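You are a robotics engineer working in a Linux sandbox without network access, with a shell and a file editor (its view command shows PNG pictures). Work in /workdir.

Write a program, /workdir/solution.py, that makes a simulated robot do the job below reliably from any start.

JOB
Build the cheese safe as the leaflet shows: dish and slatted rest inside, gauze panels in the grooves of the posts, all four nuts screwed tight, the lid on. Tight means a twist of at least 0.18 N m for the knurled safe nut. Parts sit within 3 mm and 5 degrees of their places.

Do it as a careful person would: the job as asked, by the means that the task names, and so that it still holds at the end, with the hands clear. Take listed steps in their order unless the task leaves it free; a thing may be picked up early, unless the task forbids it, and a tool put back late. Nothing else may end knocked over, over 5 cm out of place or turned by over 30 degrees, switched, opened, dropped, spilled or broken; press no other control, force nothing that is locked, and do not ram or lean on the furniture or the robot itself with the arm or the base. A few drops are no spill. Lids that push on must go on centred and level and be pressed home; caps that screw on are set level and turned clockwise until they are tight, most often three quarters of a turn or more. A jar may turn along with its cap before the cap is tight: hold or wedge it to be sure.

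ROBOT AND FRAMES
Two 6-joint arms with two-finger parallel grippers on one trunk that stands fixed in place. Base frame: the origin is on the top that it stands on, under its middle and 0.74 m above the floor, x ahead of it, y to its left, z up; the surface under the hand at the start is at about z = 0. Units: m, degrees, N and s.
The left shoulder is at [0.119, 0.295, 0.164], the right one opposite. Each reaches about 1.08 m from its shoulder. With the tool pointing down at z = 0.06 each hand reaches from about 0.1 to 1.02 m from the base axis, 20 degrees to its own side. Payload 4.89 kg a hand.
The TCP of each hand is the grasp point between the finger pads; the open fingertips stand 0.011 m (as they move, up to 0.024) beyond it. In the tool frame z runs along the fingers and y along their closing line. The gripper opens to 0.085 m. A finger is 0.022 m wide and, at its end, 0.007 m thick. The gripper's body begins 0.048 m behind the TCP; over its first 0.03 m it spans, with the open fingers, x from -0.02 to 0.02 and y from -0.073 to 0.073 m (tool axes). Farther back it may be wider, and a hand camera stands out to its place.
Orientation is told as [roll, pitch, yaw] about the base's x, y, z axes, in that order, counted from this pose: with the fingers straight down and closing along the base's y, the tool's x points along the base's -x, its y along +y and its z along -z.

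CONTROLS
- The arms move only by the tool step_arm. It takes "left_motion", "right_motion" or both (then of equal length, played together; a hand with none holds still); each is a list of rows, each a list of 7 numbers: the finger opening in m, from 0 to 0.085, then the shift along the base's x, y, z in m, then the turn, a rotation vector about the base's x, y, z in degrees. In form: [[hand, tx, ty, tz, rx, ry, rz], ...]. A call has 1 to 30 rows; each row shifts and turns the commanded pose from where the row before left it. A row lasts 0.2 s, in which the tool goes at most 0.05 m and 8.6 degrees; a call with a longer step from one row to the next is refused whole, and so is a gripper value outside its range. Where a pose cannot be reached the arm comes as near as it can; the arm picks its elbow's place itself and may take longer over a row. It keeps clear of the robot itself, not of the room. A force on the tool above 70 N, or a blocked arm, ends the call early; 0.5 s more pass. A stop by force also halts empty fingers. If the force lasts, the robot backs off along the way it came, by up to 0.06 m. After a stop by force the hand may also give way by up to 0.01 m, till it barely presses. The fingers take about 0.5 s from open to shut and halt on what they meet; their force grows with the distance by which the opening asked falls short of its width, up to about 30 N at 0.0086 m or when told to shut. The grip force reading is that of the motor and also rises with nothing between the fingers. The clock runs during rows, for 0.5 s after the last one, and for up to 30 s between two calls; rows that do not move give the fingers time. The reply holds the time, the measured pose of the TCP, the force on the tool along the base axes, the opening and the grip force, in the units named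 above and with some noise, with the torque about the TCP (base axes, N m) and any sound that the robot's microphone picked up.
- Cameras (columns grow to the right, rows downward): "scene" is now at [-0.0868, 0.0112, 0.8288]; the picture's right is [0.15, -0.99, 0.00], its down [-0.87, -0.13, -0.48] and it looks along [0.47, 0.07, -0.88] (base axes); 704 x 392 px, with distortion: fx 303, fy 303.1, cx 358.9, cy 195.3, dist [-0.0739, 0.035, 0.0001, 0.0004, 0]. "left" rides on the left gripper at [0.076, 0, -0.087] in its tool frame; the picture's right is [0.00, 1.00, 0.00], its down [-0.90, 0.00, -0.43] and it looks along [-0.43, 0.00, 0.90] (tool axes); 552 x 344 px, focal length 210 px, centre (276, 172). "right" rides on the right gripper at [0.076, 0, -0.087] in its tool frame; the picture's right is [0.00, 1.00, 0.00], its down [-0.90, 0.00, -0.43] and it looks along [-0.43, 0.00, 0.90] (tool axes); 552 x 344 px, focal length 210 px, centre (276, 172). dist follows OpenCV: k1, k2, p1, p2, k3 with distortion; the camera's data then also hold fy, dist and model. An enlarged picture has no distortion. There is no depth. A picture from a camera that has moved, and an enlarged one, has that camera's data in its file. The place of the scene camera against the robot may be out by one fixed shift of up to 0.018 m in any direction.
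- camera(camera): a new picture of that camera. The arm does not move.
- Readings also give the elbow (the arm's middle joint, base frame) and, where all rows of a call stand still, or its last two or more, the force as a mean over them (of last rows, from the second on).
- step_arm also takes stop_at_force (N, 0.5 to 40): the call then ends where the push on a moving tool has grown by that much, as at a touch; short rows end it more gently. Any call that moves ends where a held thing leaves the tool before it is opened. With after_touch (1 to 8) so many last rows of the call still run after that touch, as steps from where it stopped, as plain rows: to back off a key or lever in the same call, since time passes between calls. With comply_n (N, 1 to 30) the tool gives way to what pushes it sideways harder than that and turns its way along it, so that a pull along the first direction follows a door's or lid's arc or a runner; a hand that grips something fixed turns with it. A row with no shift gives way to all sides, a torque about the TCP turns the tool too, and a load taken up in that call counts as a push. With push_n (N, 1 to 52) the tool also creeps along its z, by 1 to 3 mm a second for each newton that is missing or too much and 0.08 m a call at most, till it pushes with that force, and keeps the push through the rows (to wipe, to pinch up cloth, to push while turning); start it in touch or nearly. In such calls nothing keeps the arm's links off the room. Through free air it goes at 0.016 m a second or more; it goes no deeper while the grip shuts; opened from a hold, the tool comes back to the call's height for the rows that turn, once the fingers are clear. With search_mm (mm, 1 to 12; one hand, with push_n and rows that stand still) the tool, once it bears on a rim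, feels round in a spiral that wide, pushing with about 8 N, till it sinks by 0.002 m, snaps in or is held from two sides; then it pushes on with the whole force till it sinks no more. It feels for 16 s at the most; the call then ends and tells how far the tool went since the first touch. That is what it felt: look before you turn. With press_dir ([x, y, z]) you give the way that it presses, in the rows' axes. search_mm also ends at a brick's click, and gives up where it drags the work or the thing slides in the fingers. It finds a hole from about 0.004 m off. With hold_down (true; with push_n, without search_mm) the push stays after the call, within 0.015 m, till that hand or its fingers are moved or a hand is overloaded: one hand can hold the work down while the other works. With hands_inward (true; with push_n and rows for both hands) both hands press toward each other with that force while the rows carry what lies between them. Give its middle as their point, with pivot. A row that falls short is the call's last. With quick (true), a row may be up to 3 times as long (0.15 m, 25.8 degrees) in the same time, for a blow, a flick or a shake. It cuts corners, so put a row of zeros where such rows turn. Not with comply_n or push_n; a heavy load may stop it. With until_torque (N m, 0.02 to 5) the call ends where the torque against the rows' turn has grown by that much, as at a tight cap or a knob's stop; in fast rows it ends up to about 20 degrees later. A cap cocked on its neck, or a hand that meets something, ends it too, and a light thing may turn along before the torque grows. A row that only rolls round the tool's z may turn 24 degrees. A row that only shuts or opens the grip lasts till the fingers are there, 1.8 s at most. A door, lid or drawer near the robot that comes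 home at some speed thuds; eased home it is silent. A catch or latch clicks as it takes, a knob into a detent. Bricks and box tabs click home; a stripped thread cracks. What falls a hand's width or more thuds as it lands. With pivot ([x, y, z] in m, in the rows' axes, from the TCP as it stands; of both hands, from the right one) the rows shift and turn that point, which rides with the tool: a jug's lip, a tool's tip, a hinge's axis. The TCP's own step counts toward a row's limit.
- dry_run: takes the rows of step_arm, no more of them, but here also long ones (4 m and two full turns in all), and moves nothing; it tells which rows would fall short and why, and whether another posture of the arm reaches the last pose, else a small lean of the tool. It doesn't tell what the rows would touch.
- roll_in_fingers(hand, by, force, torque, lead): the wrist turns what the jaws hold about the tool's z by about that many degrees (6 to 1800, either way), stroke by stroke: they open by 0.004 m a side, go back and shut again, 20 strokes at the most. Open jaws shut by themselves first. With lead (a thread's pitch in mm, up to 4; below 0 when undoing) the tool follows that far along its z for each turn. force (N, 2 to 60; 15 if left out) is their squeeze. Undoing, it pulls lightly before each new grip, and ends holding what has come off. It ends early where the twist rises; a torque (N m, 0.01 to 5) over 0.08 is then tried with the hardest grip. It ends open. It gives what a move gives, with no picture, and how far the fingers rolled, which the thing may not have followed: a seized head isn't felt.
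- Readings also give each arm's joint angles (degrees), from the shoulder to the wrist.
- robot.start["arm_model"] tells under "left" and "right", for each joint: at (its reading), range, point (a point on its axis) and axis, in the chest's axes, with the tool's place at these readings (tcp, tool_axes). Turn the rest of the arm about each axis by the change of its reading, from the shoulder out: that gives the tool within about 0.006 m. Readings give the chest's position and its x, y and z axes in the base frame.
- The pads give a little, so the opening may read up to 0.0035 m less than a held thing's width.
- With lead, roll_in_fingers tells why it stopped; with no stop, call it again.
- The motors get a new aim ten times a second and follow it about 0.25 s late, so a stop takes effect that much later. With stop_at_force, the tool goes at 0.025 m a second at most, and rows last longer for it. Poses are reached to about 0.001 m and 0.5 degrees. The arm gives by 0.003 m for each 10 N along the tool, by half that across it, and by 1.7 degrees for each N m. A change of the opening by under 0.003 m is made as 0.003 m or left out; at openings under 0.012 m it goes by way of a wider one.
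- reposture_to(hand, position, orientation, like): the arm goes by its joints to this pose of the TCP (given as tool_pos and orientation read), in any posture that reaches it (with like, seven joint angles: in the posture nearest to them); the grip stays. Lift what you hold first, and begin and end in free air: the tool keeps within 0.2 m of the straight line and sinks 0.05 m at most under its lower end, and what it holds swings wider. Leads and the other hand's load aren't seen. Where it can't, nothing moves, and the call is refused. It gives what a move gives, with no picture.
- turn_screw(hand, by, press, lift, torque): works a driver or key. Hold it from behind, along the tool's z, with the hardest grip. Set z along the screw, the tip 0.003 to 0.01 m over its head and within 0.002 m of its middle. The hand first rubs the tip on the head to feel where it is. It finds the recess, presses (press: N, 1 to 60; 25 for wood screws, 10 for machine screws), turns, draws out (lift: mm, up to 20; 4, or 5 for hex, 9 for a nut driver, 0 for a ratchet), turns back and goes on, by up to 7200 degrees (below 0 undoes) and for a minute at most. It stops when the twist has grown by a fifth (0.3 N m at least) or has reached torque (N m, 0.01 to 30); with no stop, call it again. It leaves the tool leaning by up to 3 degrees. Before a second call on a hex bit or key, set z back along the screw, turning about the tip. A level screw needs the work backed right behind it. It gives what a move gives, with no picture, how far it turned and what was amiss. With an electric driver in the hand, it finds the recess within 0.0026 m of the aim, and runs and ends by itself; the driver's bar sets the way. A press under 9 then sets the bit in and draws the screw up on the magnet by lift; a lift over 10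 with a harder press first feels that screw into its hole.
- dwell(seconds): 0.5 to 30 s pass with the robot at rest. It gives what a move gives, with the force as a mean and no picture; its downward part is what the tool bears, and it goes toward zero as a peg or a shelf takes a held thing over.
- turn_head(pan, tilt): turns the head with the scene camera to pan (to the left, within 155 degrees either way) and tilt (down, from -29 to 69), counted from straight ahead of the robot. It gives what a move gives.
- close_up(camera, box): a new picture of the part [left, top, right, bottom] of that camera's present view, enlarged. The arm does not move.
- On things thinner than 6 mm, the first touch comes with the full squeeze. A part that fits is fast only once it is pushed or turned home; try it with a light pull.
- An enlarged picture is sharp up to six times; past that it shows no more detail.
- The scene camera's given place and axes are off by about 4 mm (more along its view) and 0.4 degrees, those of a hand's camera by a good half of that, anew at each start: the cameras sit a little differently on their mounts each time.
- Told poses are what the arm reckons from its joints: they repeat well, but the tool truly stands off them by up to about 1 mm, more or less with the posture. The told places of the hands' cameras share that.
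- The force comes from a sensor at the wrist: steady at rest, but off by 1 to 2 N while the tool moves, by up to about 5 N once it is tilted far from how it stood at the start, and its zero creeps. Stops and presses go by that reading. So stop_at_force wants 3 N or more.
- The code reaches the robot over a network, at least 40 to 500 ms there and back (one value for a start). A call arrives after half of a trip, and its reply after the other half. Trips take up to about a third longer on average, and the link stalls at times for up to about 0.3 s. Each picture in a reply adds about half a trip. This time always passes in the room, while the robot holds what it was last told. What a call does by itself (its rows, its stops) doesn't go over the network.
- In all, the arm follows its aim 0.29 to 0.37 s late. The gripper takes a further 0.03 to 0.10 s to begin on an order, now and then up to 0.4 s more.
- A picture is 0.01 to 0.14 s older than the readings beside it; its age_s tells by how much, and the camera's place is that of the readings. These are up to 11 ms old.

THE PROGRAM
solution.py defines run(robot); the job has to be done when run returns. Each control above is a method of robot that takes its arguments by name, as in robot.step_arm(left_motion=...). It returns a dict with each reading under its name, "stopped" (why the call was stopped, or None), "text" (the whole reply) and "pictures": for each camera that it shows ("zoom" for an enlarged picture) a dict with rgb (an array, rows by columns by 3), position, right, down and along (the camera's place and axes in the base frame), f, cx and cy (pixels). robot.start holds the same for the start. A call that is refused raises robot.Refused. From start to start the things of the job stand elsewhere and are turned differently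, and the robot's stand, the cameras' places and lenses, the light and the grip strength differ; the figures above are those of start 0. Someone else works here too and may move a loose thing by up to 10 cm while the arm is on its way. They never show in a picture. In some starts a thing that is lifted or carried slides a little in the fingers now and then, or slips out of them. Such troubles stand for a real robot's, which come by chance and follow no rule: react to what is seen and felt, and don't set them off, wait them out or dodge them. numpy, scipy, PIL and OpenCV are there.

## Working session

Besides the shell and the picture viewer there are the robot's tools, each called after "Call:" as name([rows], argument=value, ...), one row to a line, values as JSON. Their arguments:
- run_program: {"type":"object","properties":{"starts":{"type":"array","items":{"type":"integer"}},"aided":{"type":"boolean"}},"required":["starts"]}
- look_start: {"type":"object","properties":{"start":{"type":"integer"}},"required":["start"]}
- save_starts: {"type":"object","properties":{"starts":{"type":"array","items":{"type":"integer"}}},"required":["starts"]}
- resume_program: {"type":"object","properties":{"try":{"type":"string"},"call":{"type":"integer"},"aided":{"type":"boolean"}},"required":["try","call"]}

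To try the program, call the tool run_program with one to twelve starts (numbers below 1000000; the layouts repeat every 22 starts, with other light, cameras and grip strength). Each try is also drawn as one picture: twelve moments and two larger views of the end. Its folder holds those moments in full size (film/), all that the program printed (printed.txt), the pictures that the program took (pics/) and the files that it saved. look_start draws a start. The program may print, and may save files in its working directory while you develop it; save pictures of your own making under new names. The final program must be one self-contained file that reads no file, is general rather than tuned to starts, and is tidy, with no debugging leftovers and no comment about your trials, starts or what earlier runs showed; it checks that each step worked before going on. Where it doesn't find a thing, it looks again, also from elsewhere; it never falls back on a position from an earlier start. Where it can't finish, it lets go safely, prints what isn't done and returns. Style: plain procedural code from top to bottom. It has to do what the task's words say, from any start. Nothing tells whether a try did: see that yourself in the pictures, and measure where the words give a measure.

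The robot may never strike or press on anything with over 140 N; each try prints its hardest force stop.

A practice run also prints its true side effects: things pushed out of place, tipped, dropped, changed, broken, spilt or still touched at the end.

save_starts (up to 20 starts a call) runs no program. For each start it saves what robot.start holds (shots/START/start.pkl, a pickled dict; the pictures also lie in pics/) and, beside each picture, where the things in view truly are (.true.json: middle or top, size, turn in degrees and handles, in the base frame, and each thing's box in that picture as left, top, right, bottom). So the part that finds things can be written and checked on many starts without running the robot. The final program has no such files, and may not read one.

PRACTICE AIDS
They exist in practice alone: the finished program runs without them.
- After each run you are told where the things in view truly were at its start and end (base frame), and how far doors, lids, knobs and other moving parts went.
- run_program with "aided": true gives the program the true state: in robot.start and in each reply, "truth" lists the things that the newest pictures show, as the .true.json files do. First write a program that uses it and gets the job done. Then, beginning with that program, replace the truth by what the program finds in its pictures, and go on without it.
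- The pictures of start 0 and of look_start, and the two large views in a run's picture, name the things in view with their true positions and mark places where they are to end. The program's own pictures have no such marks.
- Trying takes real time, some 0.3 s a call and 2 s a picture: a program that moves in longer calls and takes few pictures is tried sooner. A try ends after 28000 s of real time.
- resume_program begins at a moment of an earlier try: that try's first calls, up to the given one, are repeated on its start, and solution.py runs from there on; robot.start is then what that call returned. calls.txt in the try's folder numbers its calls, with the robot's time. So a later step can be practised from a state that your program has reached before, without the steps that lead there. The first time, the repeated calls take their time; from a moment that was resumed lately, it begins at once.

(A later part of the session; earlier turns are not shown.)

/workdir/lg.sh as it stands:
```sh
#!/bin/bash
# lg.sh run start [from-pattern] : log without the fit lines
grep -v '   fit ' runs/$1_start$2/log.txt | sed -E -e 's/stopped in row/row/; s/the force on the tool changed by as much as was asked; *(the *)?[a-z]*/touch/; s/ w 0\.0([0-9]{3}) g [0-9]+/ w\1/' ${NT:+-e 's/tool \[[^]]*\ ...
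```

Call:
run_program(starts=[202,203,205,207,208,209,210,215,216,217,218,219], aided=true)

```text
start 202: the program ran to its end; ended at 650 s after 2069 calls; force stops 0; side effects: cs long0 is still touched; picture: runs/027_start202/film.png
truly, at the start (base frame, m): cheese safe base middle [0.196, 0.146, 0.08], turned 82.0 degrees; grooved safe post middle [0.275, 0.534, 0.066], turned 90.0 degrees; grooved safe post middle [0.275, 0.468, 0.066], turned 90.0 degrees; grooved safe post middle [0.275, 0.402, 0.066], turned 90.0 degrees; grooved safe post middle [0.275, 0.336, 0.066], turned 90.0 degrees; long gauze panel middle [0.425, 0.435, 0.063], turned -90.0 degrees; long gauze panel middle [0.49, 0.435, 0.063], turned -90.0 degrees; short gauze panel middle [0.355, 0.504, 0.063], turned -90.0 degrees; short gauze panel middle [0.355, 0.366, 0.063], turned -90.0 degrees; little vinegar dish middle [0.618, 0.343, 0.018], turned 3.0 degrees; slatted cheese rest middle [0.632, 0.477, 0.03], turned 117.0 degrees; safe top frame middle [0.436, -0.235, 0.024], turned -90.0 degrees; cheese safe lid middle [0.292, -0.183, 0.03], turned -90.0 degrees; knurled safe nut middle [0.072, -0.177, 0.009], turned 142.0 degrees; knurled safe nut middle [0.265, -0.349, 0.017], turned -90.0 degrees; knurled safe nut middle [0.419, -0.089, 0.01], turned 127.0 degrees
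truly, at the end (base frame, m): cheese safe base middle [0.41, 0.1, 0.08], turned 90.0 degrees; grooved safe post middle [0.276, 0.532, 0.066], turned 89.0 degrees; grooved safe post middle [0.275, 0.466, 0.066], turned 89.0 degrees; grooved safe post middle [0.275, 0.4, 0.066], turned 89.0 degrees; grooved safe post middle [0.274, 0.334, 0.066], turned 89.0 degrees; long gauze panel middle [0.418, 0.429, 0.063], turned -91.0 degrees; long gauze panel middle [0.495, 0.408, 0.063], turned -91.0 degrees; short gauze panel middle [0.356, 0.501, 0.063], turned -91.0 degrees; short gauze panel middle [0.354, 0.363, 0.063], turned -91.0 degrees; little vinegar dish middle [0.618, 0.343, 0.018], turned 3.0 degrees; slatted cheese rest middle [0.632, 0.477, 0.03], turned 117.0 degrees; safe top frame middle [0.436, -0.235, 0.024], turned -90.0 degrees; cheese safe lid middle [0.292, -0.183, 0.03], turned -90.0 degrees; knurled safe nut middle [0.072, -0.177, 0.009], turned 142.0 degrees; knurled safe nut middle [0.265, -0.349, 0.017], turned -90.0 degrees; knurled safe nut middle [0.419, -0.089, 0.01], turned 127.0 degrees
FAILED Trouble('the safe was not found')

start 203: the program ran to its end; ended at 447 s after 232 calls; force stops 0; side effects: none; picture: runs/027_start203/film.png
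truly, at the start (base frame, m): grooved safe post middle [0.275, 0.434, 0.066], turned 90.0 degrees; grooved safe post middle [0.275, 0.368, 0.066], turned 90.0 degrees; grooved safe post middle [0.275, 0.302, 0.066], turned 90.0 degrees; grooved safe post middle [0.275, 0.236, 0.066], turned 90.0 degrees; long gauze panel middle [0.425, 0.335, 0.063], turned -90.0 degrees; long gauze panel middle [0.49, 0.335, 0.063], turned -90.0 degrees; short gauze panel middle [0.355, 0.404, 0.063], turned -90.0 degrees; short gauze panel middle [0.355, 0.266, 0.063], turned -90.0 degrees; little vinegar dish middle [0.636, 0.251, 0.018], turned -103.0 degrees; slatted cheese rest middle [0.626, 0.422, 0.03], turned 100.0 degrees; safe top frame middle [0.436, -0.335, 0.024], turned -90.0 degrees; cheese safe lid middle [0.292, -0.283, 0.03], turned -90.0 degrees; knurled safe nut middle [0.21, -0.43, 0.009], turned -160.0 degrees; knurled safe nut middle [0.277, -0.421, 0.017], turned 100.0 degrees; knurled safe nut middle [0.321, -0.397, 0.017], turned -90.0 degrees; knurled safe nut middle [0.321, -0.449, 0.017], turned -90.0 degrees
truly, at the end (base frame, m): cheese safe base middle [0.408, -0.001, 0.08], turned -89.0 degrees; grooved safe post middle [0.275, 0.434, 0.066], turned 90.0 degrees; grooved safe post middle [0.275, 0.368, 0.066], turned 90.0 degrees; grooved safe post middle [0.275, 0.302, 0.066], turned 90.0 degrees; grooved safe post middle [0.275, 0.236, 0.066], turned 90.0 degrees; long gauze panel middle [0.425, 0.335, 0.063], turned -90.0 degrees; long gauze panel middle [0.49, 0.335, 0.063], turned -90.0 degrees; short gauze panel middle [0.355, 0.404, 0.063], turned -90.0 degrees; short gauze panel middle [0.355, 0.266, 0.063], turned -90.0 degrees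; little vinegar dish middle [0.636, 0.251, 0.018], turned -103.0 degrees; slatted cheese rest middle [0.626, 0.422, 0.03], turned 100.0 degrees; safe top frame middle [0.436, -0.335, 0.024], turned -90.0 degrees; cheese safe lid middle [0.292, -0.283, 0.03], turned -90.0 degrees; knurled safe nut middle [0.472, -0.095, 0.157], turned -99.0 degrees; knurled safe nut middle [0.345, 0.093, 0.157], turned -176.0 degrees; knurled safe nut middle [0.469, 0.095, 0.157], turned -16.0 degrees
done

start 205: the program ran to its end; ended at 571 s after 259 calls; force stops 0; side effects: none; picture: runs/027_start205/film.png
truly, at the start (base frame, m): cheese safe base middle [0.2, 0.059, 0.08], turned -126.0 degrees; grooved safe post middle [0.275, 0.534, 0.066], turned 90.0 degrees; grooved safe post middle [0.275, 0.468, 0.066], turned 90.0 degrees; grooved safe post middle [0.275, 0.402, 0.066], turned 90.0 degrees; grooved safe post middle [0.275, 0.336, 0.066], turned 90.0 degrees; long gauze panel middle [0.425, 0.435, 0.063], turned -90.0 degrees; long gauze panel middle [0.49, 0.435, 0.063], turned -90.0 degrees; short gauze panel middle [0.355, 0.504, 0.063], turned -90.0 degrees; short gauze panel middle [0.355, 0.366, 0.063], turned -90.0 degrees; little vinegar dish middle [0.607, 0.298, 0.018], turned 68.0 degrees; slatted cheese rest middle [0.622, 0.446, 0.03], turned 93.0 degrees; safe top frame middle [0.436, -0.235, 0.024], turned -90.0 degrees; cheese safe lid middle [0.292, -0.183, 0.03], turned -90.0 degrees; knurled safe nut middle [0.246, -0.356, 0.017], turned 89.0 degrees; knurled safe nut middle [0.321, -0.297, 0.017], turned -90.0 degrees; knurled safe nut middle [0.321, -0.349, 0.017], turned -90.0 degrees
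truly, at the end (base frame, m): cheese safe base middle [0.408, 0.103, 0.08], turned -90.0 degrees; grooved safe post middle [0.275, 0.534, 0.066], turned 90.0 degrees; grooved safe post middle [0.275, 0.468, 0.066], turned 90.0 degrees; grooved safe post middle [0.275, 0.402, 0.066], turned 90.0 degrees; grooved safe post middle [0.275, 0.336, 0.066], turned 90.0 degrees; long gauze panel middle [0.425, 0.435, 0.063], turned -90.0 degrees; long gauze panel middle [0.49, 0.435, 0.063], turned -90.0 degrees; short gauze panel middle [0.355, 0.504, 0.063], turned -90.0 degrees; short gauze panel middle [0.355, 0.366, 0.063], turned -90.0 degrees; little vinegar dish middle [0.607, 0.298, 0.018], turned 68.0 degrees; slatted cheese rest middle [0.622, 0.446, 0.03], turned 93.0 degrees; safe top frame middle [0.436, -0.235, 0.024], turned -90.0 degrees; cheese safe lid middle [0.292, -0.183, 0.03], turned -90.0 degrees; knurled safe nut middle [0.245, 0.004, 0.013], turned 135.0 degrees; knurled safe nut middle [0.47, 0.008, 0.157], turned 126.0 degrees; knurled safe nut middle [0.471, 0.198, 0.157], turned 3.0 degrees
solution.py:1894: UserWarning: Gimbal lock detected. Setting third angle to zero since it is not possible to uniquely determine all angles.
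  try: f()
done

start 207: the program ran to its end; ended at 314 s after 163 calls; force stops 0; side effects: cs nut0 is still touched; picture: runs/027_start207/film.png
truly, at the start (base frame, m): cheese safe base middle [0.201, 0.023, 0.08], turned 116.0 degrees; grooved safe post middle [0.275, 0.434, 0.066], turned 90.0 degrees; grooved safe post middle [0.275, 0.368, 0.066], turned 90.0 degrees; grooved safe post middle [0.275, 0.302, 0.066], turned 90.0 degrees; grooved safe post middle [0.275, 0.236, 0.066], turned 90.0 degrees; long gauze panel middle [0.425, 0.335, 0.063], turned -90.0 degrees; long gauze panel middle [0.49, 0.335, 0.063], turned -90.0 degrees; short gauze panel middle [0.355, 0.404, 0.063], turned -90.0 degrees; short gauze panel middle [0.355, 0.266, 0.063], turned -90.0 degrees; little vinegar dish middle [0.644, 0.26, 0.018], turned -96.0 degrees; slatted cheese rest middle [0.617, 0.424, 0.026], turned -65.0 degrees; safe top frame middle [0.436, -0.335, 0.024], turned -90.0 degrees; cheese safe lid middle [0.292, -0.283, 0.03], turned -90.0 degrees; knurled safe nut middle [0.23, -0.46, 0.01], turned 58.0 degrees; knurled safe nut middle [0.321, -0.397, 0.017], turned -90.0 degrees; knurled safe nut middle [0.321, -0.449, 0.017], turned -90.0 degrees
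truly, at the end (base frame, m): cheese safe base middle [0.411, 0.0, 0.08], turned 90.0 degrees; grooved safe post middle [0.275, 0.434, 0.066], turned 90.0 degrees; grooved safe post middle [0.275, 0.368, 0.066], turned 90.0 degrees; grooved safe post middle [0.275, 0.302, 0.066], turned 90.0 degrees; grooved safe post middle [0.275, 0.236, 0.066], turned 90.0 degrees; long gauze panel middle [0.425, 0.335, 0.063], turned -90.0 degrees; long gauze panel middle [0.49, 0.335, 0.063], turned -90.0 degrees; short gauze panel middle [0.355, 0.404, 0.063], turned -90.0 degrees; short gauze panel middle [0.355, 0.266, 0.063], turned -90.0 degrees; little vinegar dish middle [0.644, 0.26, 0.018], turned -96.0 degrees; slatted cheese rest middle [0.617, 0.424, 0.026], turned -65.0 degrees; safe top frame middle [0.436, -0.335, 0.024], turned -90.0 degrees; cheese safe lid middle [0.292, -0.283, 0.03], turned -90.0 degrees; knurled safe nut middle [0.06, -0.293, 0.043], turned 87.0 degrees; knurled safe nut middle [0.349, -0.095, 0.157], turned 67.0 degrees; knurled safe nut middle [0.473, -0.095, 0.157], turned -19.0 degrees
FAILED Trouble('the right arm has no clear way')

start 208: the program ran to its end; ended at 692 s after 317 calls; force stops 0; side effects: none; picture: runs/027_start208/film.png
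truly, at the start (base frame, m): cheese safe base middle [0.211, 0.13, 0.08], turned 81.0 degrees; grooved safe post middle [0.275, 0.584, 0.066], turned 90.0 degrees; grooved safe post middle [0.275, 0.518, 0.066], turned 90.0 degrees; grooved safe post middle [0.275, 0.452, 0.066], turned 90.0 degrees; grooved safe post middle [0.275, 0.386, 0.066], turned 90.0 degrees; long gauze panel middle [0.425, 0.485, 0.063], turned -90.0 degrees; long gauze panel middle [0.49, 0.485, 0.063], turned -90.0 degrees; short gauze panel middle [0.355, 0.554, 0.063], turned -90.0 degrees; short gauze panel middle [0.355, 0.416, 0.063], turned -90.0 degrees; little vinegar dish middle [0.596, 0.342, 0.014], turned 166.0 degrees; slatted cheese rest middle [0.638, 0.572, 0.026], turned 64.0 degrees; safe top frame middle [0.436, -0.185, 0.024], turned -90.0 degrees; cheese safe lid middle [0.292, -0.133, 0.03], turned -90.0 degrees; knurled safe nut middle [0.15, -0.145, 0.009], turned 36.0 degrees; knurled safe nut middle [0.244, -0.313, 0.017], turned -121.0 degrees; knurled safe nut middle [0.313, -0.253, 0.017], turned 44.0 degrees
truly, at the end (base frame, m): cheese safe base middle [0.412, 0.152, 0.08], turned 89.0 degrees; grooved safe post middle [0.275, 0.584, 0.066], turned 90.0 degrees; grooved safe post middle [0.275, 0.518, 0.066], turned 90.0 degrees; grooved safe post middle [0.275, 0.452, 0.066], turned 90.0 degrees; grooved safe post middle [0.275, 0.386, 0.066], turned 90.0 degrees; long gauze panel middle [0.425, 0.485, 0.063], turned -90.0 degrees; long gauze panel middle [0.49, 0.485, 0.063], turned -90.0 degrees; short gauze panel middle [0.355, 0.554, 0.063], turned -90.0 degrees; short gauze panel middle [0.355, 0.416, 0.063], turned -90.0 degrees; little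 vinegar dish middle [0.596, 0.342, 0.014], turned 166.0 degrees; slatted cheese rest middle [0.638, 0.572, 0.026], turned 64.0 degrees; safe top frame middle [0.436, -0.185, 0.024], turned -90.0 degrees; cheese safe lid middle [0.292, -0.133, 0.03], turned -90.0 degrees; knurled safe nut middle [0.253, 0.05, 0.013], turned -45.0 degrees; knurled safe nut middle [0.348, 0.059, 0.157], turned -71.0 degrees; knurled safe nut middle [0.472, 0.056, 0.157], turned 50.0 degrees
solution.py:1894: UserWarning: Gimbal lock detected. Setting third angle to zero since it is not possible to uniquely determine all angles.
  try: f()
done

start 209: the program ran to its end; ended at 308 s after 163 calls; force stops 0; side effects: cs nut1 is still touched; picture: runs/027_start209/film.png
truly, at the start (base frame, m): cheese safe base middle [0.194, -0.01, 0.08], turned -176.0 degrees; grooved safe post middle [0.225, 0.484, 0.066], turned 90.0 degrees; grooved safe post middle [0.225, 0.418, 0.066], turned 90.0 degrees; grooved safe post middle [0.225, 0.352, 0.066], turned 90.0 degrees; grooved safe post middle [0.225, 0.286, 0.066], turned 90.0 degrees; long gauze panel middle [0.375, 0.385, 0.063], turned -90.0 degrees; long gauze panel middle [0.44, 0.385, 0.063], turned -90.0 degrees; short gauze panel middle [0.305, 0.454, 0.063], turned -90.0 degrees; short gauze panel middle [0.305, 0.316, 0.063], turned -90.0 degrees; little vinegar dish middle [0.606, 0.246, 0.014], turned -132.0 degrees; slatted cheese rest middle [0.571, 0.403, 0.03], turned 100.0 degrees; safe top frame middle [0.386, -0.285, 0.024], turned -90.0 degrees; cheese safe lid middle [0.242, -0.233, 0.03], turned -90.0 degrees; knurled safe nut middle [0.092, -0.314, 0.009], turned 161.0 degrees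; knurled safe nut middle [0.401, -0.136, 0.009], turned 173.0 degrees; knurled safe nut middle [0.271, -0.347, 0.017], turned -90.0 degrees
truly, at the end (base frame, m): cheese safe base middle [0.411, 0.048, 0.08], turned -90.0 degrees; grooved safe post middle [0.225, 0.484, 0.066], turned 90.0 degrees; grooved safe post middle [0.225, 0.418, 0.066], turned 90.0 degrees; grooved safe post middle [0.225, 0.352, 0.066], turned 90.0 degrees; grooved safe post middle [0.225, 0.286, 0.066], turned 90.0 degrees; long gauze panel middle [0.375, 0.385, 0.063], turned -90.0 degrees; long gauze panel middle [0.44, 0.385, 0.063], turned -90.0 degrees; short gauze panel middle [0.305, 0.454, 0.063], turned -90.0 degrees; short gauze panel middle [0.305, 0.316, 0.063], turned -90.0 degrees; little vinegar dish middle [0.606, 0.246, 0.014], turned -132.0 degrees; slatted cheese rest middle [0.571, 0.403, 0.03], turned 100.0 degrees; safe top frame middle [0.386, -0.285, 0.024], turned -90.0 degrees; cheese safe lid middle [0.242, -0.233, 0.03], turned -90.0 degrees; knurled safe nut middle [0.349, -0.047, 0.157], turned 98.0 degrees; knurled safe nut middle [0.4, -0.134, 0.044], turned 167.0 degrees; safe lid board middle [0.33, -0.285, 0.009], turned -90.0 degrees
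FAILED Trouble('the right arm has no clear way')

start 210: the program ran to its end; ended at 961 s after 441 calls; force stops 0; side effects: none; picture: runs/027_start210/film.png
truly, at the start (base frame, m): cheese safe base middle [0.167, 0.071, 0.08], turned -102.0 degrees; grooved safe post middle [0.225, 0.468, 0.066], turned 90.0 degrees; grooved safe post middle [0.225, 0.402, 0.066], turned 90.0 degrees; grooved safe post middle [0.225, 0.336, 0.066], turned 90.0 degrees; long gauze panel middle [0.375, 0.435, 0.063], turned -90.0 degrees; long gauze panel middle [0.44, 0.435, 0.063], turned -90.0 degrees; short gauze panel middle [0.305, 0.504, 0.063], turned -90.0 degrees; short gauze panel middle [0.305, 0.366, 0.063], turned -90.0 degrees; little vinegar dish middle [0.6, 0.366, 0.018], turned 94.0 degrees; slatted cheese rest middle [0.554, 0.484, 0.03], turned -92.0 degrees; safe top frame middle [0.386, -0.235, 0.024], turned -90.0 degrees; cheese safe lid middle [0.242, -0.183, 0.03], turned -90.0 degrees; knurled safe nut middle [0.117, -0.251, 0.009], turned 101.0 degrees; knurled safe nut middle [0.225, -0.342, 0.017], turned -102.0 degrees; knurled safe nut middle [0.271, -0.297, 0.017], turned -90.0 degrees; knurled safe nut middle [0.271, -0.349, 0.017], turned -90.0 degrees
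truly, at the end (base frame, m): cheese safe base middle [0.409, 0.101, 0.08], turned -90.0 degrees; grooved safe post middle [0.225, 0.468, 0.066], turned 90.0 degrees; grooved safe post middle [0.225, 0.402, 0.066], turned 90.0 degrees; grooved safe post middle [0.225, 0.336, 0.066], turned 90.0 degrees; long gauze panel middle [0.375, 0.435, 0.063], turned -90.0 degrees; long gauze panel middle [0.44, 0.435, 0.063], turned -90.0 degrees; short gauze panel middle [0.305, 0.504, 0.063], turned -90.0 degrees; short gauze panel middle [0.305, 0.366, 0.063], turned -90.0 degrees; little vinegar dish middle [0.6, 0.366, 0.018], turned 94.0 degrees; slatted cheese rest middle [0.554, 0.484, 0.03], turned -92.0 degrees; safe top frame middle [0.386, -0.235, 0.024], turned -90.0 degrees; cheese safe lid middle [0.242, -0.183, 0.03], turned -90.0 degrees; knurled safe nut middle [0.251, 0.003, 0.013], turned 135.0 degrees; knurled safe nut middle [0.346, 0.196, 0.157], turned -76.0 degrees; knurled safe nut middle [0.47, 0.197, 0.157], turned -7.0 degrees; knurled safe nut middle [0.472, 0.007, 0.157], turned -41.0 degrees
solution.py:1894: UserWarning: Gimbal lock detected. Setting third angle to zero since it is not possible to uniquely determine all angles.
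  try: f()
FAILED Trouble('the nut 13 was not found')

start 215: the program ran to its end; ended at 852 s after 460 calls; force stops 1, the hardest at 70 N; side effects: none; picture: runs/027_start215/film.png
truly, at the start (base frame, m): cheese safe base middle [0.191, -0.056, 0.08], turned 179.0 degrees; grooved safe post middle [0.225, 0.434, 0.066], turned 90.0 degrees; grooved safe post middle [0.225, 0.368, 0.066], turned 90.0 degrees; grooved safe post middle [0.225, 0.302, 0.066], turned 90.0 degrees; grooved safe post middle [0.225, 0.236, 0.066], turned 90.0 degrees; long gauze panel middle [0.375, 0.335, 0.063], turned -90.0 degrees; long gauze panel middle [0.44, 0.335, 0.063], turned -90.0 degrees; short gauze panel middle [0.305, 0.404, 0.063], turned -90.0 degrees; short gauze panel middle [0.305, 0.266, 0.063], turned -90.0 degrees; little vinegar dish middle [0.608, 0.222, 0.018], turned -58.0 degrees; slatted cheese rest middle [0.591, 0.423, 0.026], turned -103.0 degrees; safe top frame middle [0.386, -0.335, 0.024], turned -90.0 degrees; cheese safe lid middle [0.242, -0.283, 0.03], turned -90.0 degrees; knurled safe nut middle [0.215, -0.449, 0.017], turned -90.0 degrees; knurled safe nut middle [0.271, -0.397, 0.017], turned -90.0 degrees; knurled safe nut middle [0.261, -0.446, 0.017], turned 60.0 degrees
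truly, at the end (base frame, m): cheese safe base middle [0.516, 0.169, 0.084], turned 88.0 degrees; grooved safe post middle [0.225, 0.434, 0.066], turned 90.0 degrees; grooved safe post middle [0.225, 0.368, 0.066], turned 90.0 degrees; grooved safe post middle [0.225, 0.302, 0.066], turned 90.0 degrees; grooved safe post middle [0.225, 0.236, 0.066], turned 90.0 degrees; long gauze panel middle [0.375, 0.335, 0.063], turned -90.0 degrees; long gauze panel middle [0.446, 0.377, 0.063], turned -90.0 degrees; short gauze panel middle [0.305, 0.404, 0.063], turned -90.0 degrees; short gauze panel middle [0.305, 0.266, 0.063], turned -90.0 degrees; little vinegar dish middle [0.635, 0.318, 0.018], turned -62.0 degrees; slatted cheese rest middle [0.615, 0.49, 0.026], turned -104.0 degrees; safe top frame middle [0.386, -0.335, 0.024], turned -90.0 degrees; cheese safe lid middle [0.242, -0.283, 0.03], turned -90.0 degrees; knurled safe nut middle [0.248, 0.0, 0.013], turned 135.0 degrees; knurled safe nut middle [0.244, -0.152, 0.013], turned -61.0 degrees; knurled safe nut middle [0.577, 0.07, 0.158], turned -39.0 degrees
FAILED Trouble('the safe was not found')

start 216: the program ran to its end; ended at 457 s after 252 calls; force stops 0; side effects: none; picture: runs/027_start216/film.png
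truly, at the start (base frame, m): cheese safe base middle [0.192, 0.136, 0.08], turned -97.0 degrees; grooved safe post middle [0.275, 0.534, 0.066], turned 90.0 degrees; grooved safe post middle [0.275, 0.468, 0.066], turned 90.0 degrees; grooved safe post middle [0.275, 0.402, 0.066], turned 90.0 degrees; grooved safe post middle [0.275, 0.336, 0.066], turned 90.0 degrees; long gauze panel middle [0.425, 0.435, 0.063], turned -90.0 degrees; long gauze panel middle [0.49, 0.435, 0.063], turned -90.0 degrees; short gauze panel middle [0.355, 0.504, 0.063], turned -90.0 degrees; short gauze panel middle [0.355, 0.366, 0.063], turned -90.0 degrees; little vinegar dish middle [0.617, 0.346, 0.018], turned -118.0 degrees; slatted cheese rest middle [0.622, 0.565, 0.026], turned 17.0 degrees; safe top frame middle [0.436, -0.235, 0.024], turned -90.0 degrees; cheese safe lid middle [0.292, -0.183, 0.03], turned -90.0 degrees; knurled safe nut middle [0.162, -0.219, 0.009], turned -120.0 degrees; knurled safe nut middle [0.259, -0.361, 0.017], turned -39.0 degrees; knurled safe nut middle [0.44, -0.09, 0.01], turned 63.0 degrees
truly, at the end (base frame, m): cheese safe base middle [0.409, 0.1, 0.08], turned -90.0 degrees; grooved safe post middle [0.275, 0.534, 0.066], turned 90.0 degrees; grooved safe post middle [0.275, 0.468, 0.066], turned 90.0 degrees; grooved safe post middle [0.275, 0.402, 0.066], turned 90.0 degrees; grooved safe post middle [0.275, 0.336, 0.066], turned 90.0 degrees; long gauze panel middle [0.425, 0.435, 0.063], turned -90.0 degrees; long gauze panel middle [0.49, 0.435, 0.063], turned -90.0 degrees; short gauze panel middle [0.355, 0.504, 0.063], turned -90.0 degrees; short gauze panel middle [0.355, 0.366, 0.063], turned -90.0 degrees; little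 vinegar dish middle [0.617, 0.346, 0.018], turned -118.0 degrees; slatted cheese rest middle [0.622, 0.565, 0.026], turned 17.0 degrees; safe top frame middle [0.436, -0.235, 0.024], turned -90.0 degrees; cheese safe lid middle [0.292, -0.183, 0.03], turned -90.0 degrees; knurled safe nut middle [0.471, 0.195, 0.157], turned -88.0 degrees; knurled safe nut middle [0.471, 0.005, 0.157], turned 7.0 degrees; knurled safe nut middle [0.25, 0.1, 0.013], turned -90.0 degrees
solution.py:1894: UserWarning: Gimbal lock detected. Setting third angle to zero since it is not possible to uniquely determine all angles.
  try: f()
done

start 217: the program ran to its end; ended at 823 s after 412 calls; force stops 0; side effects: none; picture: runs/027_start217/film.png
truly, at the start (base frame, m): cheese safe base middle [0.293, -0.094, 0.08], turned 155.0 degrees; grooved safe post middle [0.225, 0.384, 0.066], turned 90.0 degrees; grooved safe post middle [0.225, 0.318, 0.066], turned 90.0 degrees; grooved safe post middle [0.225, 0.252, 0.066], turned 90.0 degrees; grooved safe post middle [0.225, 0.186, 0.066], turned 90.0 degrees; long gauze panel middle [0.375, 0.285, 0.063], turned -90.0 degrees; long gauze panel middle [0.44, 0.285, 0.063], turned -90.0 degrees; short gauze panel middle [0.305, 0.354, 0.063], turned -90.0 degrees; short gauze panel middle [0.305, 0.216, 0.063], turned -90.0 degrees; little vinegar dish middle [0.583, 0.165, 0.018], turned 176.0 degrees; slatted cheese rest middle [0.577, 0.284, 0.03], turned 83.0 degrees; safe top frame middle [0.386, -0.385, 0.024], turned -90.0 degrees; cheese safe lid middle [0.242, -0.333, 0.03], turned -90.0 degrees; knurled safe nut middle [0.144, -0.313, 0.009], turned -102.0 degrees; knurled safe nut middle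 [0.191, -0.494, 0.017], turned -124.0 degrees; knurled safe nut middle [0.271, -0.447, 0.017], turned -90.0 degrees
truly, at the end (base frame, m): cheese safe base middle [0.385, -0.035, 0.08], turned 96.0 degrees; grooved safe post middle [0.225, 0.384, 0.066], turned 90.0 degrees; grooved safe post middle [0.225, 0.318, 0.066], turned 90.0 degrees; grooved safe post middle [0.225, 0.252, 0.066], turned 90.0 degrees; grooved safe post middle [0.225, 0.186, 0.066], turned 90.0 degrees; long gauze panel middle [0.375, 0.285, 0.063], turned -90.0 degrees; long gauze panel middle [0.44, 0.285, 0.063], turned -90.0 degrees; short gauze panel middle [0.305, 0.216, 0.063], turned -90.0 degrees; little vinegar dish middle [0.583, 0.165, 0.018], turned 176.0 degrees; slatted cheese rest middle [0.577, 0.284, 0.03], turned 83.0 degrees; safe top frame middle [0.386, -0.385, 0.024], turned -90.0 degrees; cheese safe lid middle [0.242, -0.333, 0.03], turned -90.0 degrees; knurled safe nut middle [0.25, -0.047, 0.013], turned 134.0 degrees; knurled safe nut middle [0.456, -0.124, 0.157], turned -68.0 degrees; knurled safe nut middle [0.314, 0.053, 0.03], turned -41.0 degrees; knurled safe nut middle [0.333, -0.136, 0.157], turned -22.0 degrees
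solution.py:1894: UserWarning: Gimbal lock detected. Setting third angle to zero since it is not possible to uniquely determine all angles.
  try: f()
done

start 218: the program ran to its end; ended at 344 s after 162 calls; force stops 0; side effects: cs nut0 is still touched; picture: runs/027_start218/film.png
truly, at the start (base frame, m): cheese safe base middle [0.228, 0.053, 0.08], turned -85.0 degrees; grooved safe post middle [0.225, 0.484, 0.066], turned 90.0 degrees; grooved safe post middle [0.225, 0.418, 0.066], turned 90.0 degrees; grooved safe post middle [0.225, 0.352, 0.066], turned 90.0 degrees; grooved safe post middle [0.225, 0.286, 0.066], turned 90.0 degrees; long gauze panel middle [0.375, 0.385, 0.063], turned -90.0 degrees; long gauze panel middle [0.44, 0.385, 0.063], turned -90.0 degrees; short gauze panel middle [0.305, 0.454, 0.063], turned -90.0 degrees; short gauze panel middle [0.305, 0.316, 0.063], turned -90.0 degrees; little vinegar dish middle [0.61, 0.303, 0.018], turned 0.0 degrees; slatted cheese rest middle [0.587, 0.422, 0.026], turned 89.0 degrees; safe top frame middle [0.386, -0.285, 0.024], turned -90.0 degrees; cheese safe lid middle [0.242, -0.233, 0.03], turned -90.0 degrees; knurled safe nut middle [0.134, -0.22, 0.009], turned -178.0 degrees; knurled safe nut middle [0.215, -0.399, 0.017], turned -90.0 degrees; knurled safe nut middle [0.271, -0.347, 0.017], turned -90.0 degrees
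truly, at the end (base frame, m): cheese safe base middle [0.41, 0.05, 0.08], turned -90.0 degrees; grooved safe post middle [0.225, 0.484, 0.066], turned 90.0 degrees; grooved safe post middle [0.225, 0.418, 0.066], turned 90.0 degrees; grooved safe post middle [0.225, 0.352, 0.066], turned 90.0 degrees; grooved safe post middle [0.225, 0.286, 0.066], turned 90.0 degrees; long gauze panel middle [0.375, 0.385, 0.063], turned -90.0 degrees; long gauze panel middle [0.44, 0.385, 0.063], turned -90.0 degrees; short gauze panel middle [0.305, 0.454, 0.063], turned -90.0 degrees; short gauze panel middle [0.305, 0.316, 0.063], turned -90.0 degrees; little vinegar dish middle [0.61, 0.303, 0.018], turned 0.0 degrees; slatted cheese rest middle [0.587, 0.422, 0.026], turned 89.0 degrees; safe top frame middle [0.386, -0.285, 0.024], turned -90.0 degrees; cheese safe lid middle [0.242, -0.233, 0.03], turned -90.0 degrees; knurled safe nut middle [0.133, -0.22, 0.044], turned -178.0 degrees; knurled safe nut middle [0.347, -0.044, 0.157], turned -23.0 degrees; safe lid board middle [0.33, -0.285, 0.009], turned -90.0 degrees
FAILED Trouble('the right arm has no clear way')

start 219: the program ran to its end; ended at 335 s after 168 calls; force stops 0; side effects: cs nut0 is still touched; picture: runs/027_start219/film.png
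truly, at the start (base frame, m): cheese safe base middle [0.193, -0.013, 0.08], turned -92.0 degrees; grooved safe post middle [0.175, 0.434, 0.066], turned 90.0 degrees; grooved safe post middle [0.175, 0.368, 0.066], turned 90.0 degrees; grooved safe post middle [0.175, 0.302, 0.066], turned 90.0 degrees; long gauze panel middle [0.325, 0.335, 0.063], turned -90.0 degrees; long gauze panel middle [0.39, 0.335, 0.063], turned -90.0 degrees; short gauze panel middle [0.255, 0.404, 0.063], turned -90.0 degrees; short gauze panel middle [0.255, 0.266, 0.063], turned -90.0 degrees; little vinegar dish middle [0.555, 0.202, 0.017], turned -57.0 degrees; slatted cheese rest middle [0.543, 0.373, 0.03], turned -74.0 degrees; safe top frame middle [0.336, -0.335, 0.024], turned -90.0 degrees; cheese safe lid middle [0.192, -0.283, 0.03], turned -90.0 degrees; knurled safe nut middle [0.071, -0.288, 0.009], turned 57.0 degrees; knurled safe nut middle [0.221, -0.397, 0.017], turned -90.0 degrees; knurled safe nut middle [0.221, -0.449, 0.017], turned -90.0 degrees; cheese safe leaflet middle [0.527, -0.41, 0.133], turned -90.0 degrees
truly, at the end (base frame, m): cheese safe base middle [0.411, 0.001, 0.08], turned -89.0 degrees; grooved safe post middle [0.175, 0.434, 0.066], turned 90.0 degrees; grooved safe post middle [0.175, 0.368, 0.066], turned 90.0 degrees; grooved safe post middle [0.175, 0.302, 0.066], turned 90.0 degrees; grooved safe post middle [0.175, 0.236, 0.066], turned 90.0 degrees; long gauze panel middle [0.325, 0.335, 0.063], turned -90.0 degrees; long gauze panel middle [0.39, 0.335, 0.063], turned -90.0 degrees; short gauze panel middle [0.255, 0.404, 0.063], turned -90.0 degrees; short gauze panel middle [0.255, 0.266, 0.063], turned -90.0 degrees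; little vinegar dish middle [0.555, 0.202, 0.017], turned -57.0 degrees; slatted cheese rest middle [0.543, 0.373, 0.03], turned -74.0 degrees; safe top frame middle [0.336, -0.335, 0.024], turned -90.0 degrees; cheese safe lid middle [0.192, -0.283, 0.03], turned -90.0 degrees; knurled safe nut middle [0.071, -0.288, 0.043], turned 57.0 degrees; knurled safe nut middle [0.35, -0.095, 0.157], turned -83.0 degrees; knurled safe nut middle [0.474, -0.093, 0.157], turned 144.0 degrees
FAILED Trouble('the right arm has no clear way')
```

```bash
cd /workdir; W=230 ./lg.sh 027 202 | head -24; echo; W=230 ./lg.sh 027 209 "CHECKPOINT ready" | head -60; grep -A14 Traceback runs/027_start209/log.txt | grep -E 'line|Trouble' | cut -c1-100
```

```text
  43.2 STOP row 28 (right hand): touch [190.1 103.2 45.1 | 0.5 0.2 -8.0] F [0.0, 0.1, 0.8] T [-0.01, -0.01, 0.03] w000 
  45.2 mount right [0.2 -1.9 6.1 | 0.2 0.0 0.0] 3 touch error -6.3 [195.7 144.5 1.0 | 0.1 -0.1 81.9]
  45.2 refit frame [436.2 -236.3 18.1 | -0.4 0.4 90.0] 0.72
  45.2 refit lid [292.1 -184.5 7.8 | -1.4 1.5 90.0] 0.71
  45.2 drag room 0.015802123443205546
  62.7 STOP row 15 (right hand): touch [190.1 104.0 36.8 | 0.0 0.1 -8.0] F [-0.5, 0.1, 0.2] T [-0.06, -0.08, 0.01] w472 
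  62.7 in slot [-41.1 -0.2 36.0 | -180.0 -0.1 90.1] tool [190.1 104.0 36.8 | 0.0 0.1 -8.0] F [-0.5, 0.1, 0.2] T [-0.06, -0.08, 0.01] w472
  89.1 TROUBLE the left arm did not arrive
  89.1 spots []
  89.1 spots []
  89.1 spots []
  89.1 spots []
  89.1 spots []
  89.1 spots []
  89.1 spots []
  89.1 spots []
  89.1 spots []
  89.1 spots []
 536.8 spots []
 536.8 option [435.1 -245.2 56.3 | -178.1 -0.5 -89.9] 0.16 gap -52.1
 536.8 inspected safe 2 [435.1 -245.2 56.3 | -178.1 -0.5 -89.9] 0.16 hunt 0.29
 547.0 spots []
 547.0 option [436.4 -236.2 79.0 | -174.6 3.5 89.3] 0.00 gap -52.1
 547.0 inspected safe 2 [436.4 -236.2 79.0 | -174.6 3.5 89.3] 0.00 hunt 0.27

 129.5 CHECKPOINT ready call 52 wall 437 cpu 20
 129.5 known [('nut 0', '[397.2 -138.4 0.0 | 0.0 0.0 0.0]'), ('nut 1', '[267.9 -405.1 0.0 | 0.0 0.0 0.0]'), ('nut 2', '[268.4 -352.1 0.0 | 0.0 0.0 0.0]'), ('nut 3', '[93.5 -315.9 0.0 | 0.0 0.0 0.0]')]
 141.8 option [269.7 -399.4 7.7 | -1.0 -0.9 -115.4] 0.75 gap -0.5
 141.8 option [270.9 -399.8 28.8 | 174.9 0.3 -115.5] 0.41 gap 3.4
 141.8 inspected nut 1 2 [270.0 -399.3 7.6 | -0.0 0.0 16.8] 0.75 hunt 0.60
 141.8 kept k_001_nut1.pkl
 141.8 plan nut 1 cost 1.03 [2.4 -4.1 28.2 | 0.0 15.0 -60.0]
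 158.1 at grasp nut 1 True [-0.4 1.0 0.6 | 0.0 0.0 0.0] tool [274.6 -401.7 35.4 | -0.0 14.9 -43.2] F [-0.5, -0.8, 0.5] T [0.11, -0.08, -0.06] w384
 159.2 closed tool [274.7 -401.7 35.5 | -0.0 14.9 -43.2] F [-0.2, -0.7, 1.2] T [0.09, -0.09, -0.05] w269
 166.5 side view [-0.2 -1.8 -0.5 | -0.0 -0.0 0.1] 0.79
 166.5 held nut 1 [1.5 0.3 -0.4 | -0.0 -0.0 0.0] 0.48 wide [1.7 0.3 -0.5 | -0.0 -0.5 0.0] 0.43 
 168.8 side view [-0.4 -2.1 -0.3 | -0.0 0.0 0.0] 0.79
 168.8 held nut 1 [0.1 0.4 -0.3 | -0.0 -0.0 0.0] 0.47 wide [0.3 0.4 -0.3 | -0.0 -0.5 0.0] 0.42 
 168.8 lined up [0.3 0.2 25.3 | -0.1 -0.4 -0.2] safe [408.9 47.5 0.5 | 0.0 -0.0 90.0]
 168.8 CHECKPOINT nut 1 lined up call 79 wall 585 cpu 28
 173.5 STOP row 7 (right hand): touch [352.0 147.1 183.3 | -0.1 15.2 49.8] F [-0.9, 0.3, -0.9] T [-0.03, -0.1, 0.02] w269 
 173.5 entry 11 radius 0.0018 False [0.0 -0.3 7.9 | 0.1 0.1 -0.2] tool [352.0 147.1 183.3 | -0.1 15.2 49.8] F [-0.9, 0.3, -0.9] T [-0.03, -0.1, 0.02] w269
 181.7 entry 11 radius 0.0024 True [0.4 -0.5 3.6 | -0.4 -0.1 0.3] tool [351.9 147.4 179.1 | -0.1 14.7 50.3] F [-0.7, -0.5, -0.7] T [0.09, -0.07, 0.01] w269
 183.6 STOP row 6 (right hand): touch [351.7 147.4 176.6 | -0.1 14.7 50.3] F [-0.7, 0.3, 0.8] T [0.0, -0.1, 0.02] w269 
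 183.6 seated [0.5 -0.3 1.1 | -0.4 -0.1 0.3] tool [351.7 147.4 176.6 | -0.1 14.7 50.3] F [-0.7, 0.3, 0.8] T [0.0, -0.1, 0.02] w269
 186.8 CHECKPOINT nut 1 done call 86 wall 668 cpu 28
 195.0 option [270.4 -347.3 8.5 | 0.2 -0.8 -105.7] 0.74 gap 0.5
 195.0 option [271.1 -347.8 29.7 | 175.8 2.3 -105.9] 0.43 gap 4.2
 195.0 inspected nut 2 2 [270.4 -347.1 8.5 | -0.0 0.0 86.4] 0.72 hunt 0.59
 195.0 kept k_002_nut2.pkl
 195.0 plan nut 2 cost 0.99 [-2.4 -4.1 28.2 | 0.0 15.0 -120.0]
 210.4 at grasp nut 2 True [0.2 -0.4 0.6 | 0.2 -0.2 -0.1] tool [273.6 -349.5 36.4 | -0.2 14.7 -33.4] F [-0.4, -0.6, 1.2] T [0.07, -0.1, -0.04] w389
 211.5 closed tool [273.6 -349.6 36.5 | -0.2 14.7 -33.4] F [-0.6, -0.5, 0.9] T [0.01, -0.1, -0.02] w263
 217.5 side view [0.3 -1.7 -0.2 | -0.1 -0.1 -0.0] 0.71
 217.5 held nut 2 [0.8 -0.3 0.7 | 0.0 -0.0 0.0] 0.64 wide [1.5 -0.3 0.1 | 0.0 -0.8 -0.0] 0.68 SLID
 220.0 side view [0.2 -1.7 -0.3 | -0.1 -0.1 0.0] 0.71
 220.0 held nut 2 [0.0 0.2 -0.2 | 0.0 -0.0 0.0] 0.73 wide [0.2 0.2 -0.2 | 0.0 -0.7 0.0] 0.74 
 220.0 lined up [-0.5 0.2 24.5 | -0.0 -0.0 -0.3] safe [409.7 48.0 0.7 | 0.0 -0.0 90.0]
 220.0 CHECKPOINT nut 2 lined up call 110 wall 818 cpu 36
 225.5 entry 11 radius 0.0018 True [-0.5 0.1 4.2 | 0.1 -0.1 0.2] tool [477.2 -44.3 180.6 | -0.1 15.8 30.4] F [-0.8, 0.2, -0.3] T [0.0, -0.07, 0.02] w263
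 227.3 STOP row 6 (right hand): touch [477.8 -44.3 177.7 | 0.0 15.7 30.0] F [-0.4, 0.1, 0.3] T [0.09, -0.09, 0.03] w260 
 227.3 seated [-0.9 -0.2 1.3 | -0.1 -0.1 -0.2] tool [477.8 -44.3 177.7 | 0.0 15.7 30.0] F [-0.4, 0.1, 0.3] T [0.09, -0.09, 0.03] w260
 230.5 CHECKPOINT nut 2 done call 115 wall 861 cpu 36
 237.8 option [91.3 -314.8 0.6 | 0.4 -0.1 174.6] 0.69 gap 0.5
 237.8 option [90.3 -315.0 21.9 | 178.0 5.4 174.7] 0.43 gap 4.3
 237.8 inspected nut 3 2 [91.4 -314.7 0.6 | 0.0 0.0 72.1] 0.69 hunt 0.60
 237.8 kept k_003_nut3.pkl
 237.8 plan nut 3 cost 1.87 [9.4 -0.0 28.2 | 0.0 -28.0 180.0]
 237.8 plan nut 3 cost 2.10 [12.7 -4.6 26.7 | 0.0 40.0 -20.0]
 237.8 plan nut 3 cost 2.10 [13.6 0.0 26.7 | 0.0 40.0 0.0]
 237.8 plan nut 3 cost 2.12 [12.7 4.6 26.7 | -0.0 40.0 20.0]
 252.7 at grasp nut 3 True [-0.8 0.1 0.2 | 0.1 0.3 -0.3] tool [90.8 -301.2 26.3 | 0.1 40.5 92.4] F [0.3, 0.8, -1.4] T [-0.11, 0.04, 0.02] w381
 253.8 closed tool [90.8 -301.1 26.4 | 0.1 40.5 92.4] F [-0.3, 1.7, -1.1] T [-0.18, -0.01, 0.05] w249
 259.8 side view [0.0 -1.9 0.0 | -0.1 -0.1 0.1] 0.66
 259.8 held nut 3 [0.4 0.3 0.1 | -0.0 0.0 0.0] 0.81 wide [0.6 0.3 -0.1 | -0.0 -0.1 0.0] 0.81 
 262.2 side view [0.3 -1.8 0.0 | -0.1 -0.1 0.1] 0.67
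 262.2 held nut 3 [0.0 -0.2 -0.3 | 0.0 0.0 -0.0] 0.80 wide [0.3 -0.2 -0.8 | 0.0 0.0 -0.0] 0.80 
 262.2 lined up [-0.3 0.5 25.1 | -0.2 0.1 0.0] safe [410.3 47.6 0.7 | 0.0 -0.0 90.1]
 262.2 CHECKPOINT nut 3 lined up call 142 wall 999 cpu 45
 267.5 entry 11 radius 0.0018 True [-0.3 0.4 3.7 | -0.1 -0.2 -0.1] tool [360.4 -40.0 178.4 | 0.0 40.2 30.3] F [-1.3, -0.5, -1.2] T [0.04, -0.09, 0.04] w249
 269.3 STOP row 6 (right hand): touch [360.1 -40.2 175.7 | 0.1 40.2 30.4] F [-0.9, -0.5, 0.4] T [0.1, -0.01, 0.02] w249 
 269.3 seated [-0.7 0.3 1.0 | 0.0 -0.1 -0.0] tool [360.1 -40.2 175.7 | 0.1 40.2 30.4] F [-0.9, -0.5, 0.4] T [0.1, -0.01, 0.02] w249
 272.5 CHECKPOINT nut 3 done call 147 wall 1038 cpu 45
 280.6 option [400.0 -135.6 -0.0 | -1.6 -0.6 124.7] 0.74 gap -0.2
 280.6 option [397.3 -138.8 20.5 | 161.6 -5.3 125.1] 0.36 gap 2.1
  File "solution.py", line 1894, in guarded
  File "solution.py", line 1936, in body
  File "solution.py", line 1450, in put_down
  File "solution.py", line 535, in travel
    raise Trouble("the %s arm has no clear way" % hand)
<run_path>.Trouble: the right arm has no clear way
```

```bash
cd /workdir && sed -n 22,48p runs/027_start202/calls.txt | cut -c1-260; for s in 203 205 207 208 210 215 216 217 218 219; do echo == $s; grep -E 'TROUBLE|SLIP|HARD|cannot' runs/027_start$s/log.txt | cut -c1-220 | head -8; done
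```

```text
22 33.8 s step_arm
23 37.0 s step_arm
24 43.2 s step_arm
25 45.2 s step_arm
26 50.5 s step_arm
27 51.7 s step_arm
28 51.8 s close_up
29 52.8 s step_arm
30 59.1 s step_arm
31 62.7 s step_arm
32 64.0 s step_arm
33 65.6 s step_arm
34 77.7 s step_arm
35 79.9 s step_arm
36 82.8 s step_arm
37 82.9 s close_up
38 83.2 s dry_run
39 86.3 s step_arm
40 89.1 s step_arm
41 89.6 s dry_run
42 89.9 s dry_run
43 90.1 s dry_run
44 90.3 s dry_run
45 90.5 s dry_run
46 90.7 s dry_run
47 91.0 s dry_run
48 91.2 s dry_run
== 203
 402.7 cannot
== 205
 518.3 cannot
== 207
== 208
 219.3 SLIP nut 0 tool [321.1 -298.4 70.6 | -0.4 -0.4 -29.0] F [0.3, 0.0, -0.5] T [0.01, 0.01, -0.01] w 0.0000 g 17 stopped in row 10 (right hand): the held thing left the tool None
 219.3 TROUBLE the nut 0 slipped out of the fingers
 640.0 cannot
== 210
 678.2 cannot
== 215
  68.5 STOP HARD stopped in row 17 (right hand): the force on the tool passed its limit at 70 N (the readings are from after the stop); the commanded pose is now the measured one tool [150.8 -55.7 36.8 | -0.0 -0.4 89.2] 
 476.1 cannot
 652.6 TROUBLE the safe is not where it was
== 216
 413.7 cannot
== 217
 259.3 TROUBLE the right arm has no clear way
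 322.1 TROUBLE the right arm has no clear way
 687.7 cannot
 718.6 TROUBLE the safe is not where it was
== 218
== 219
```

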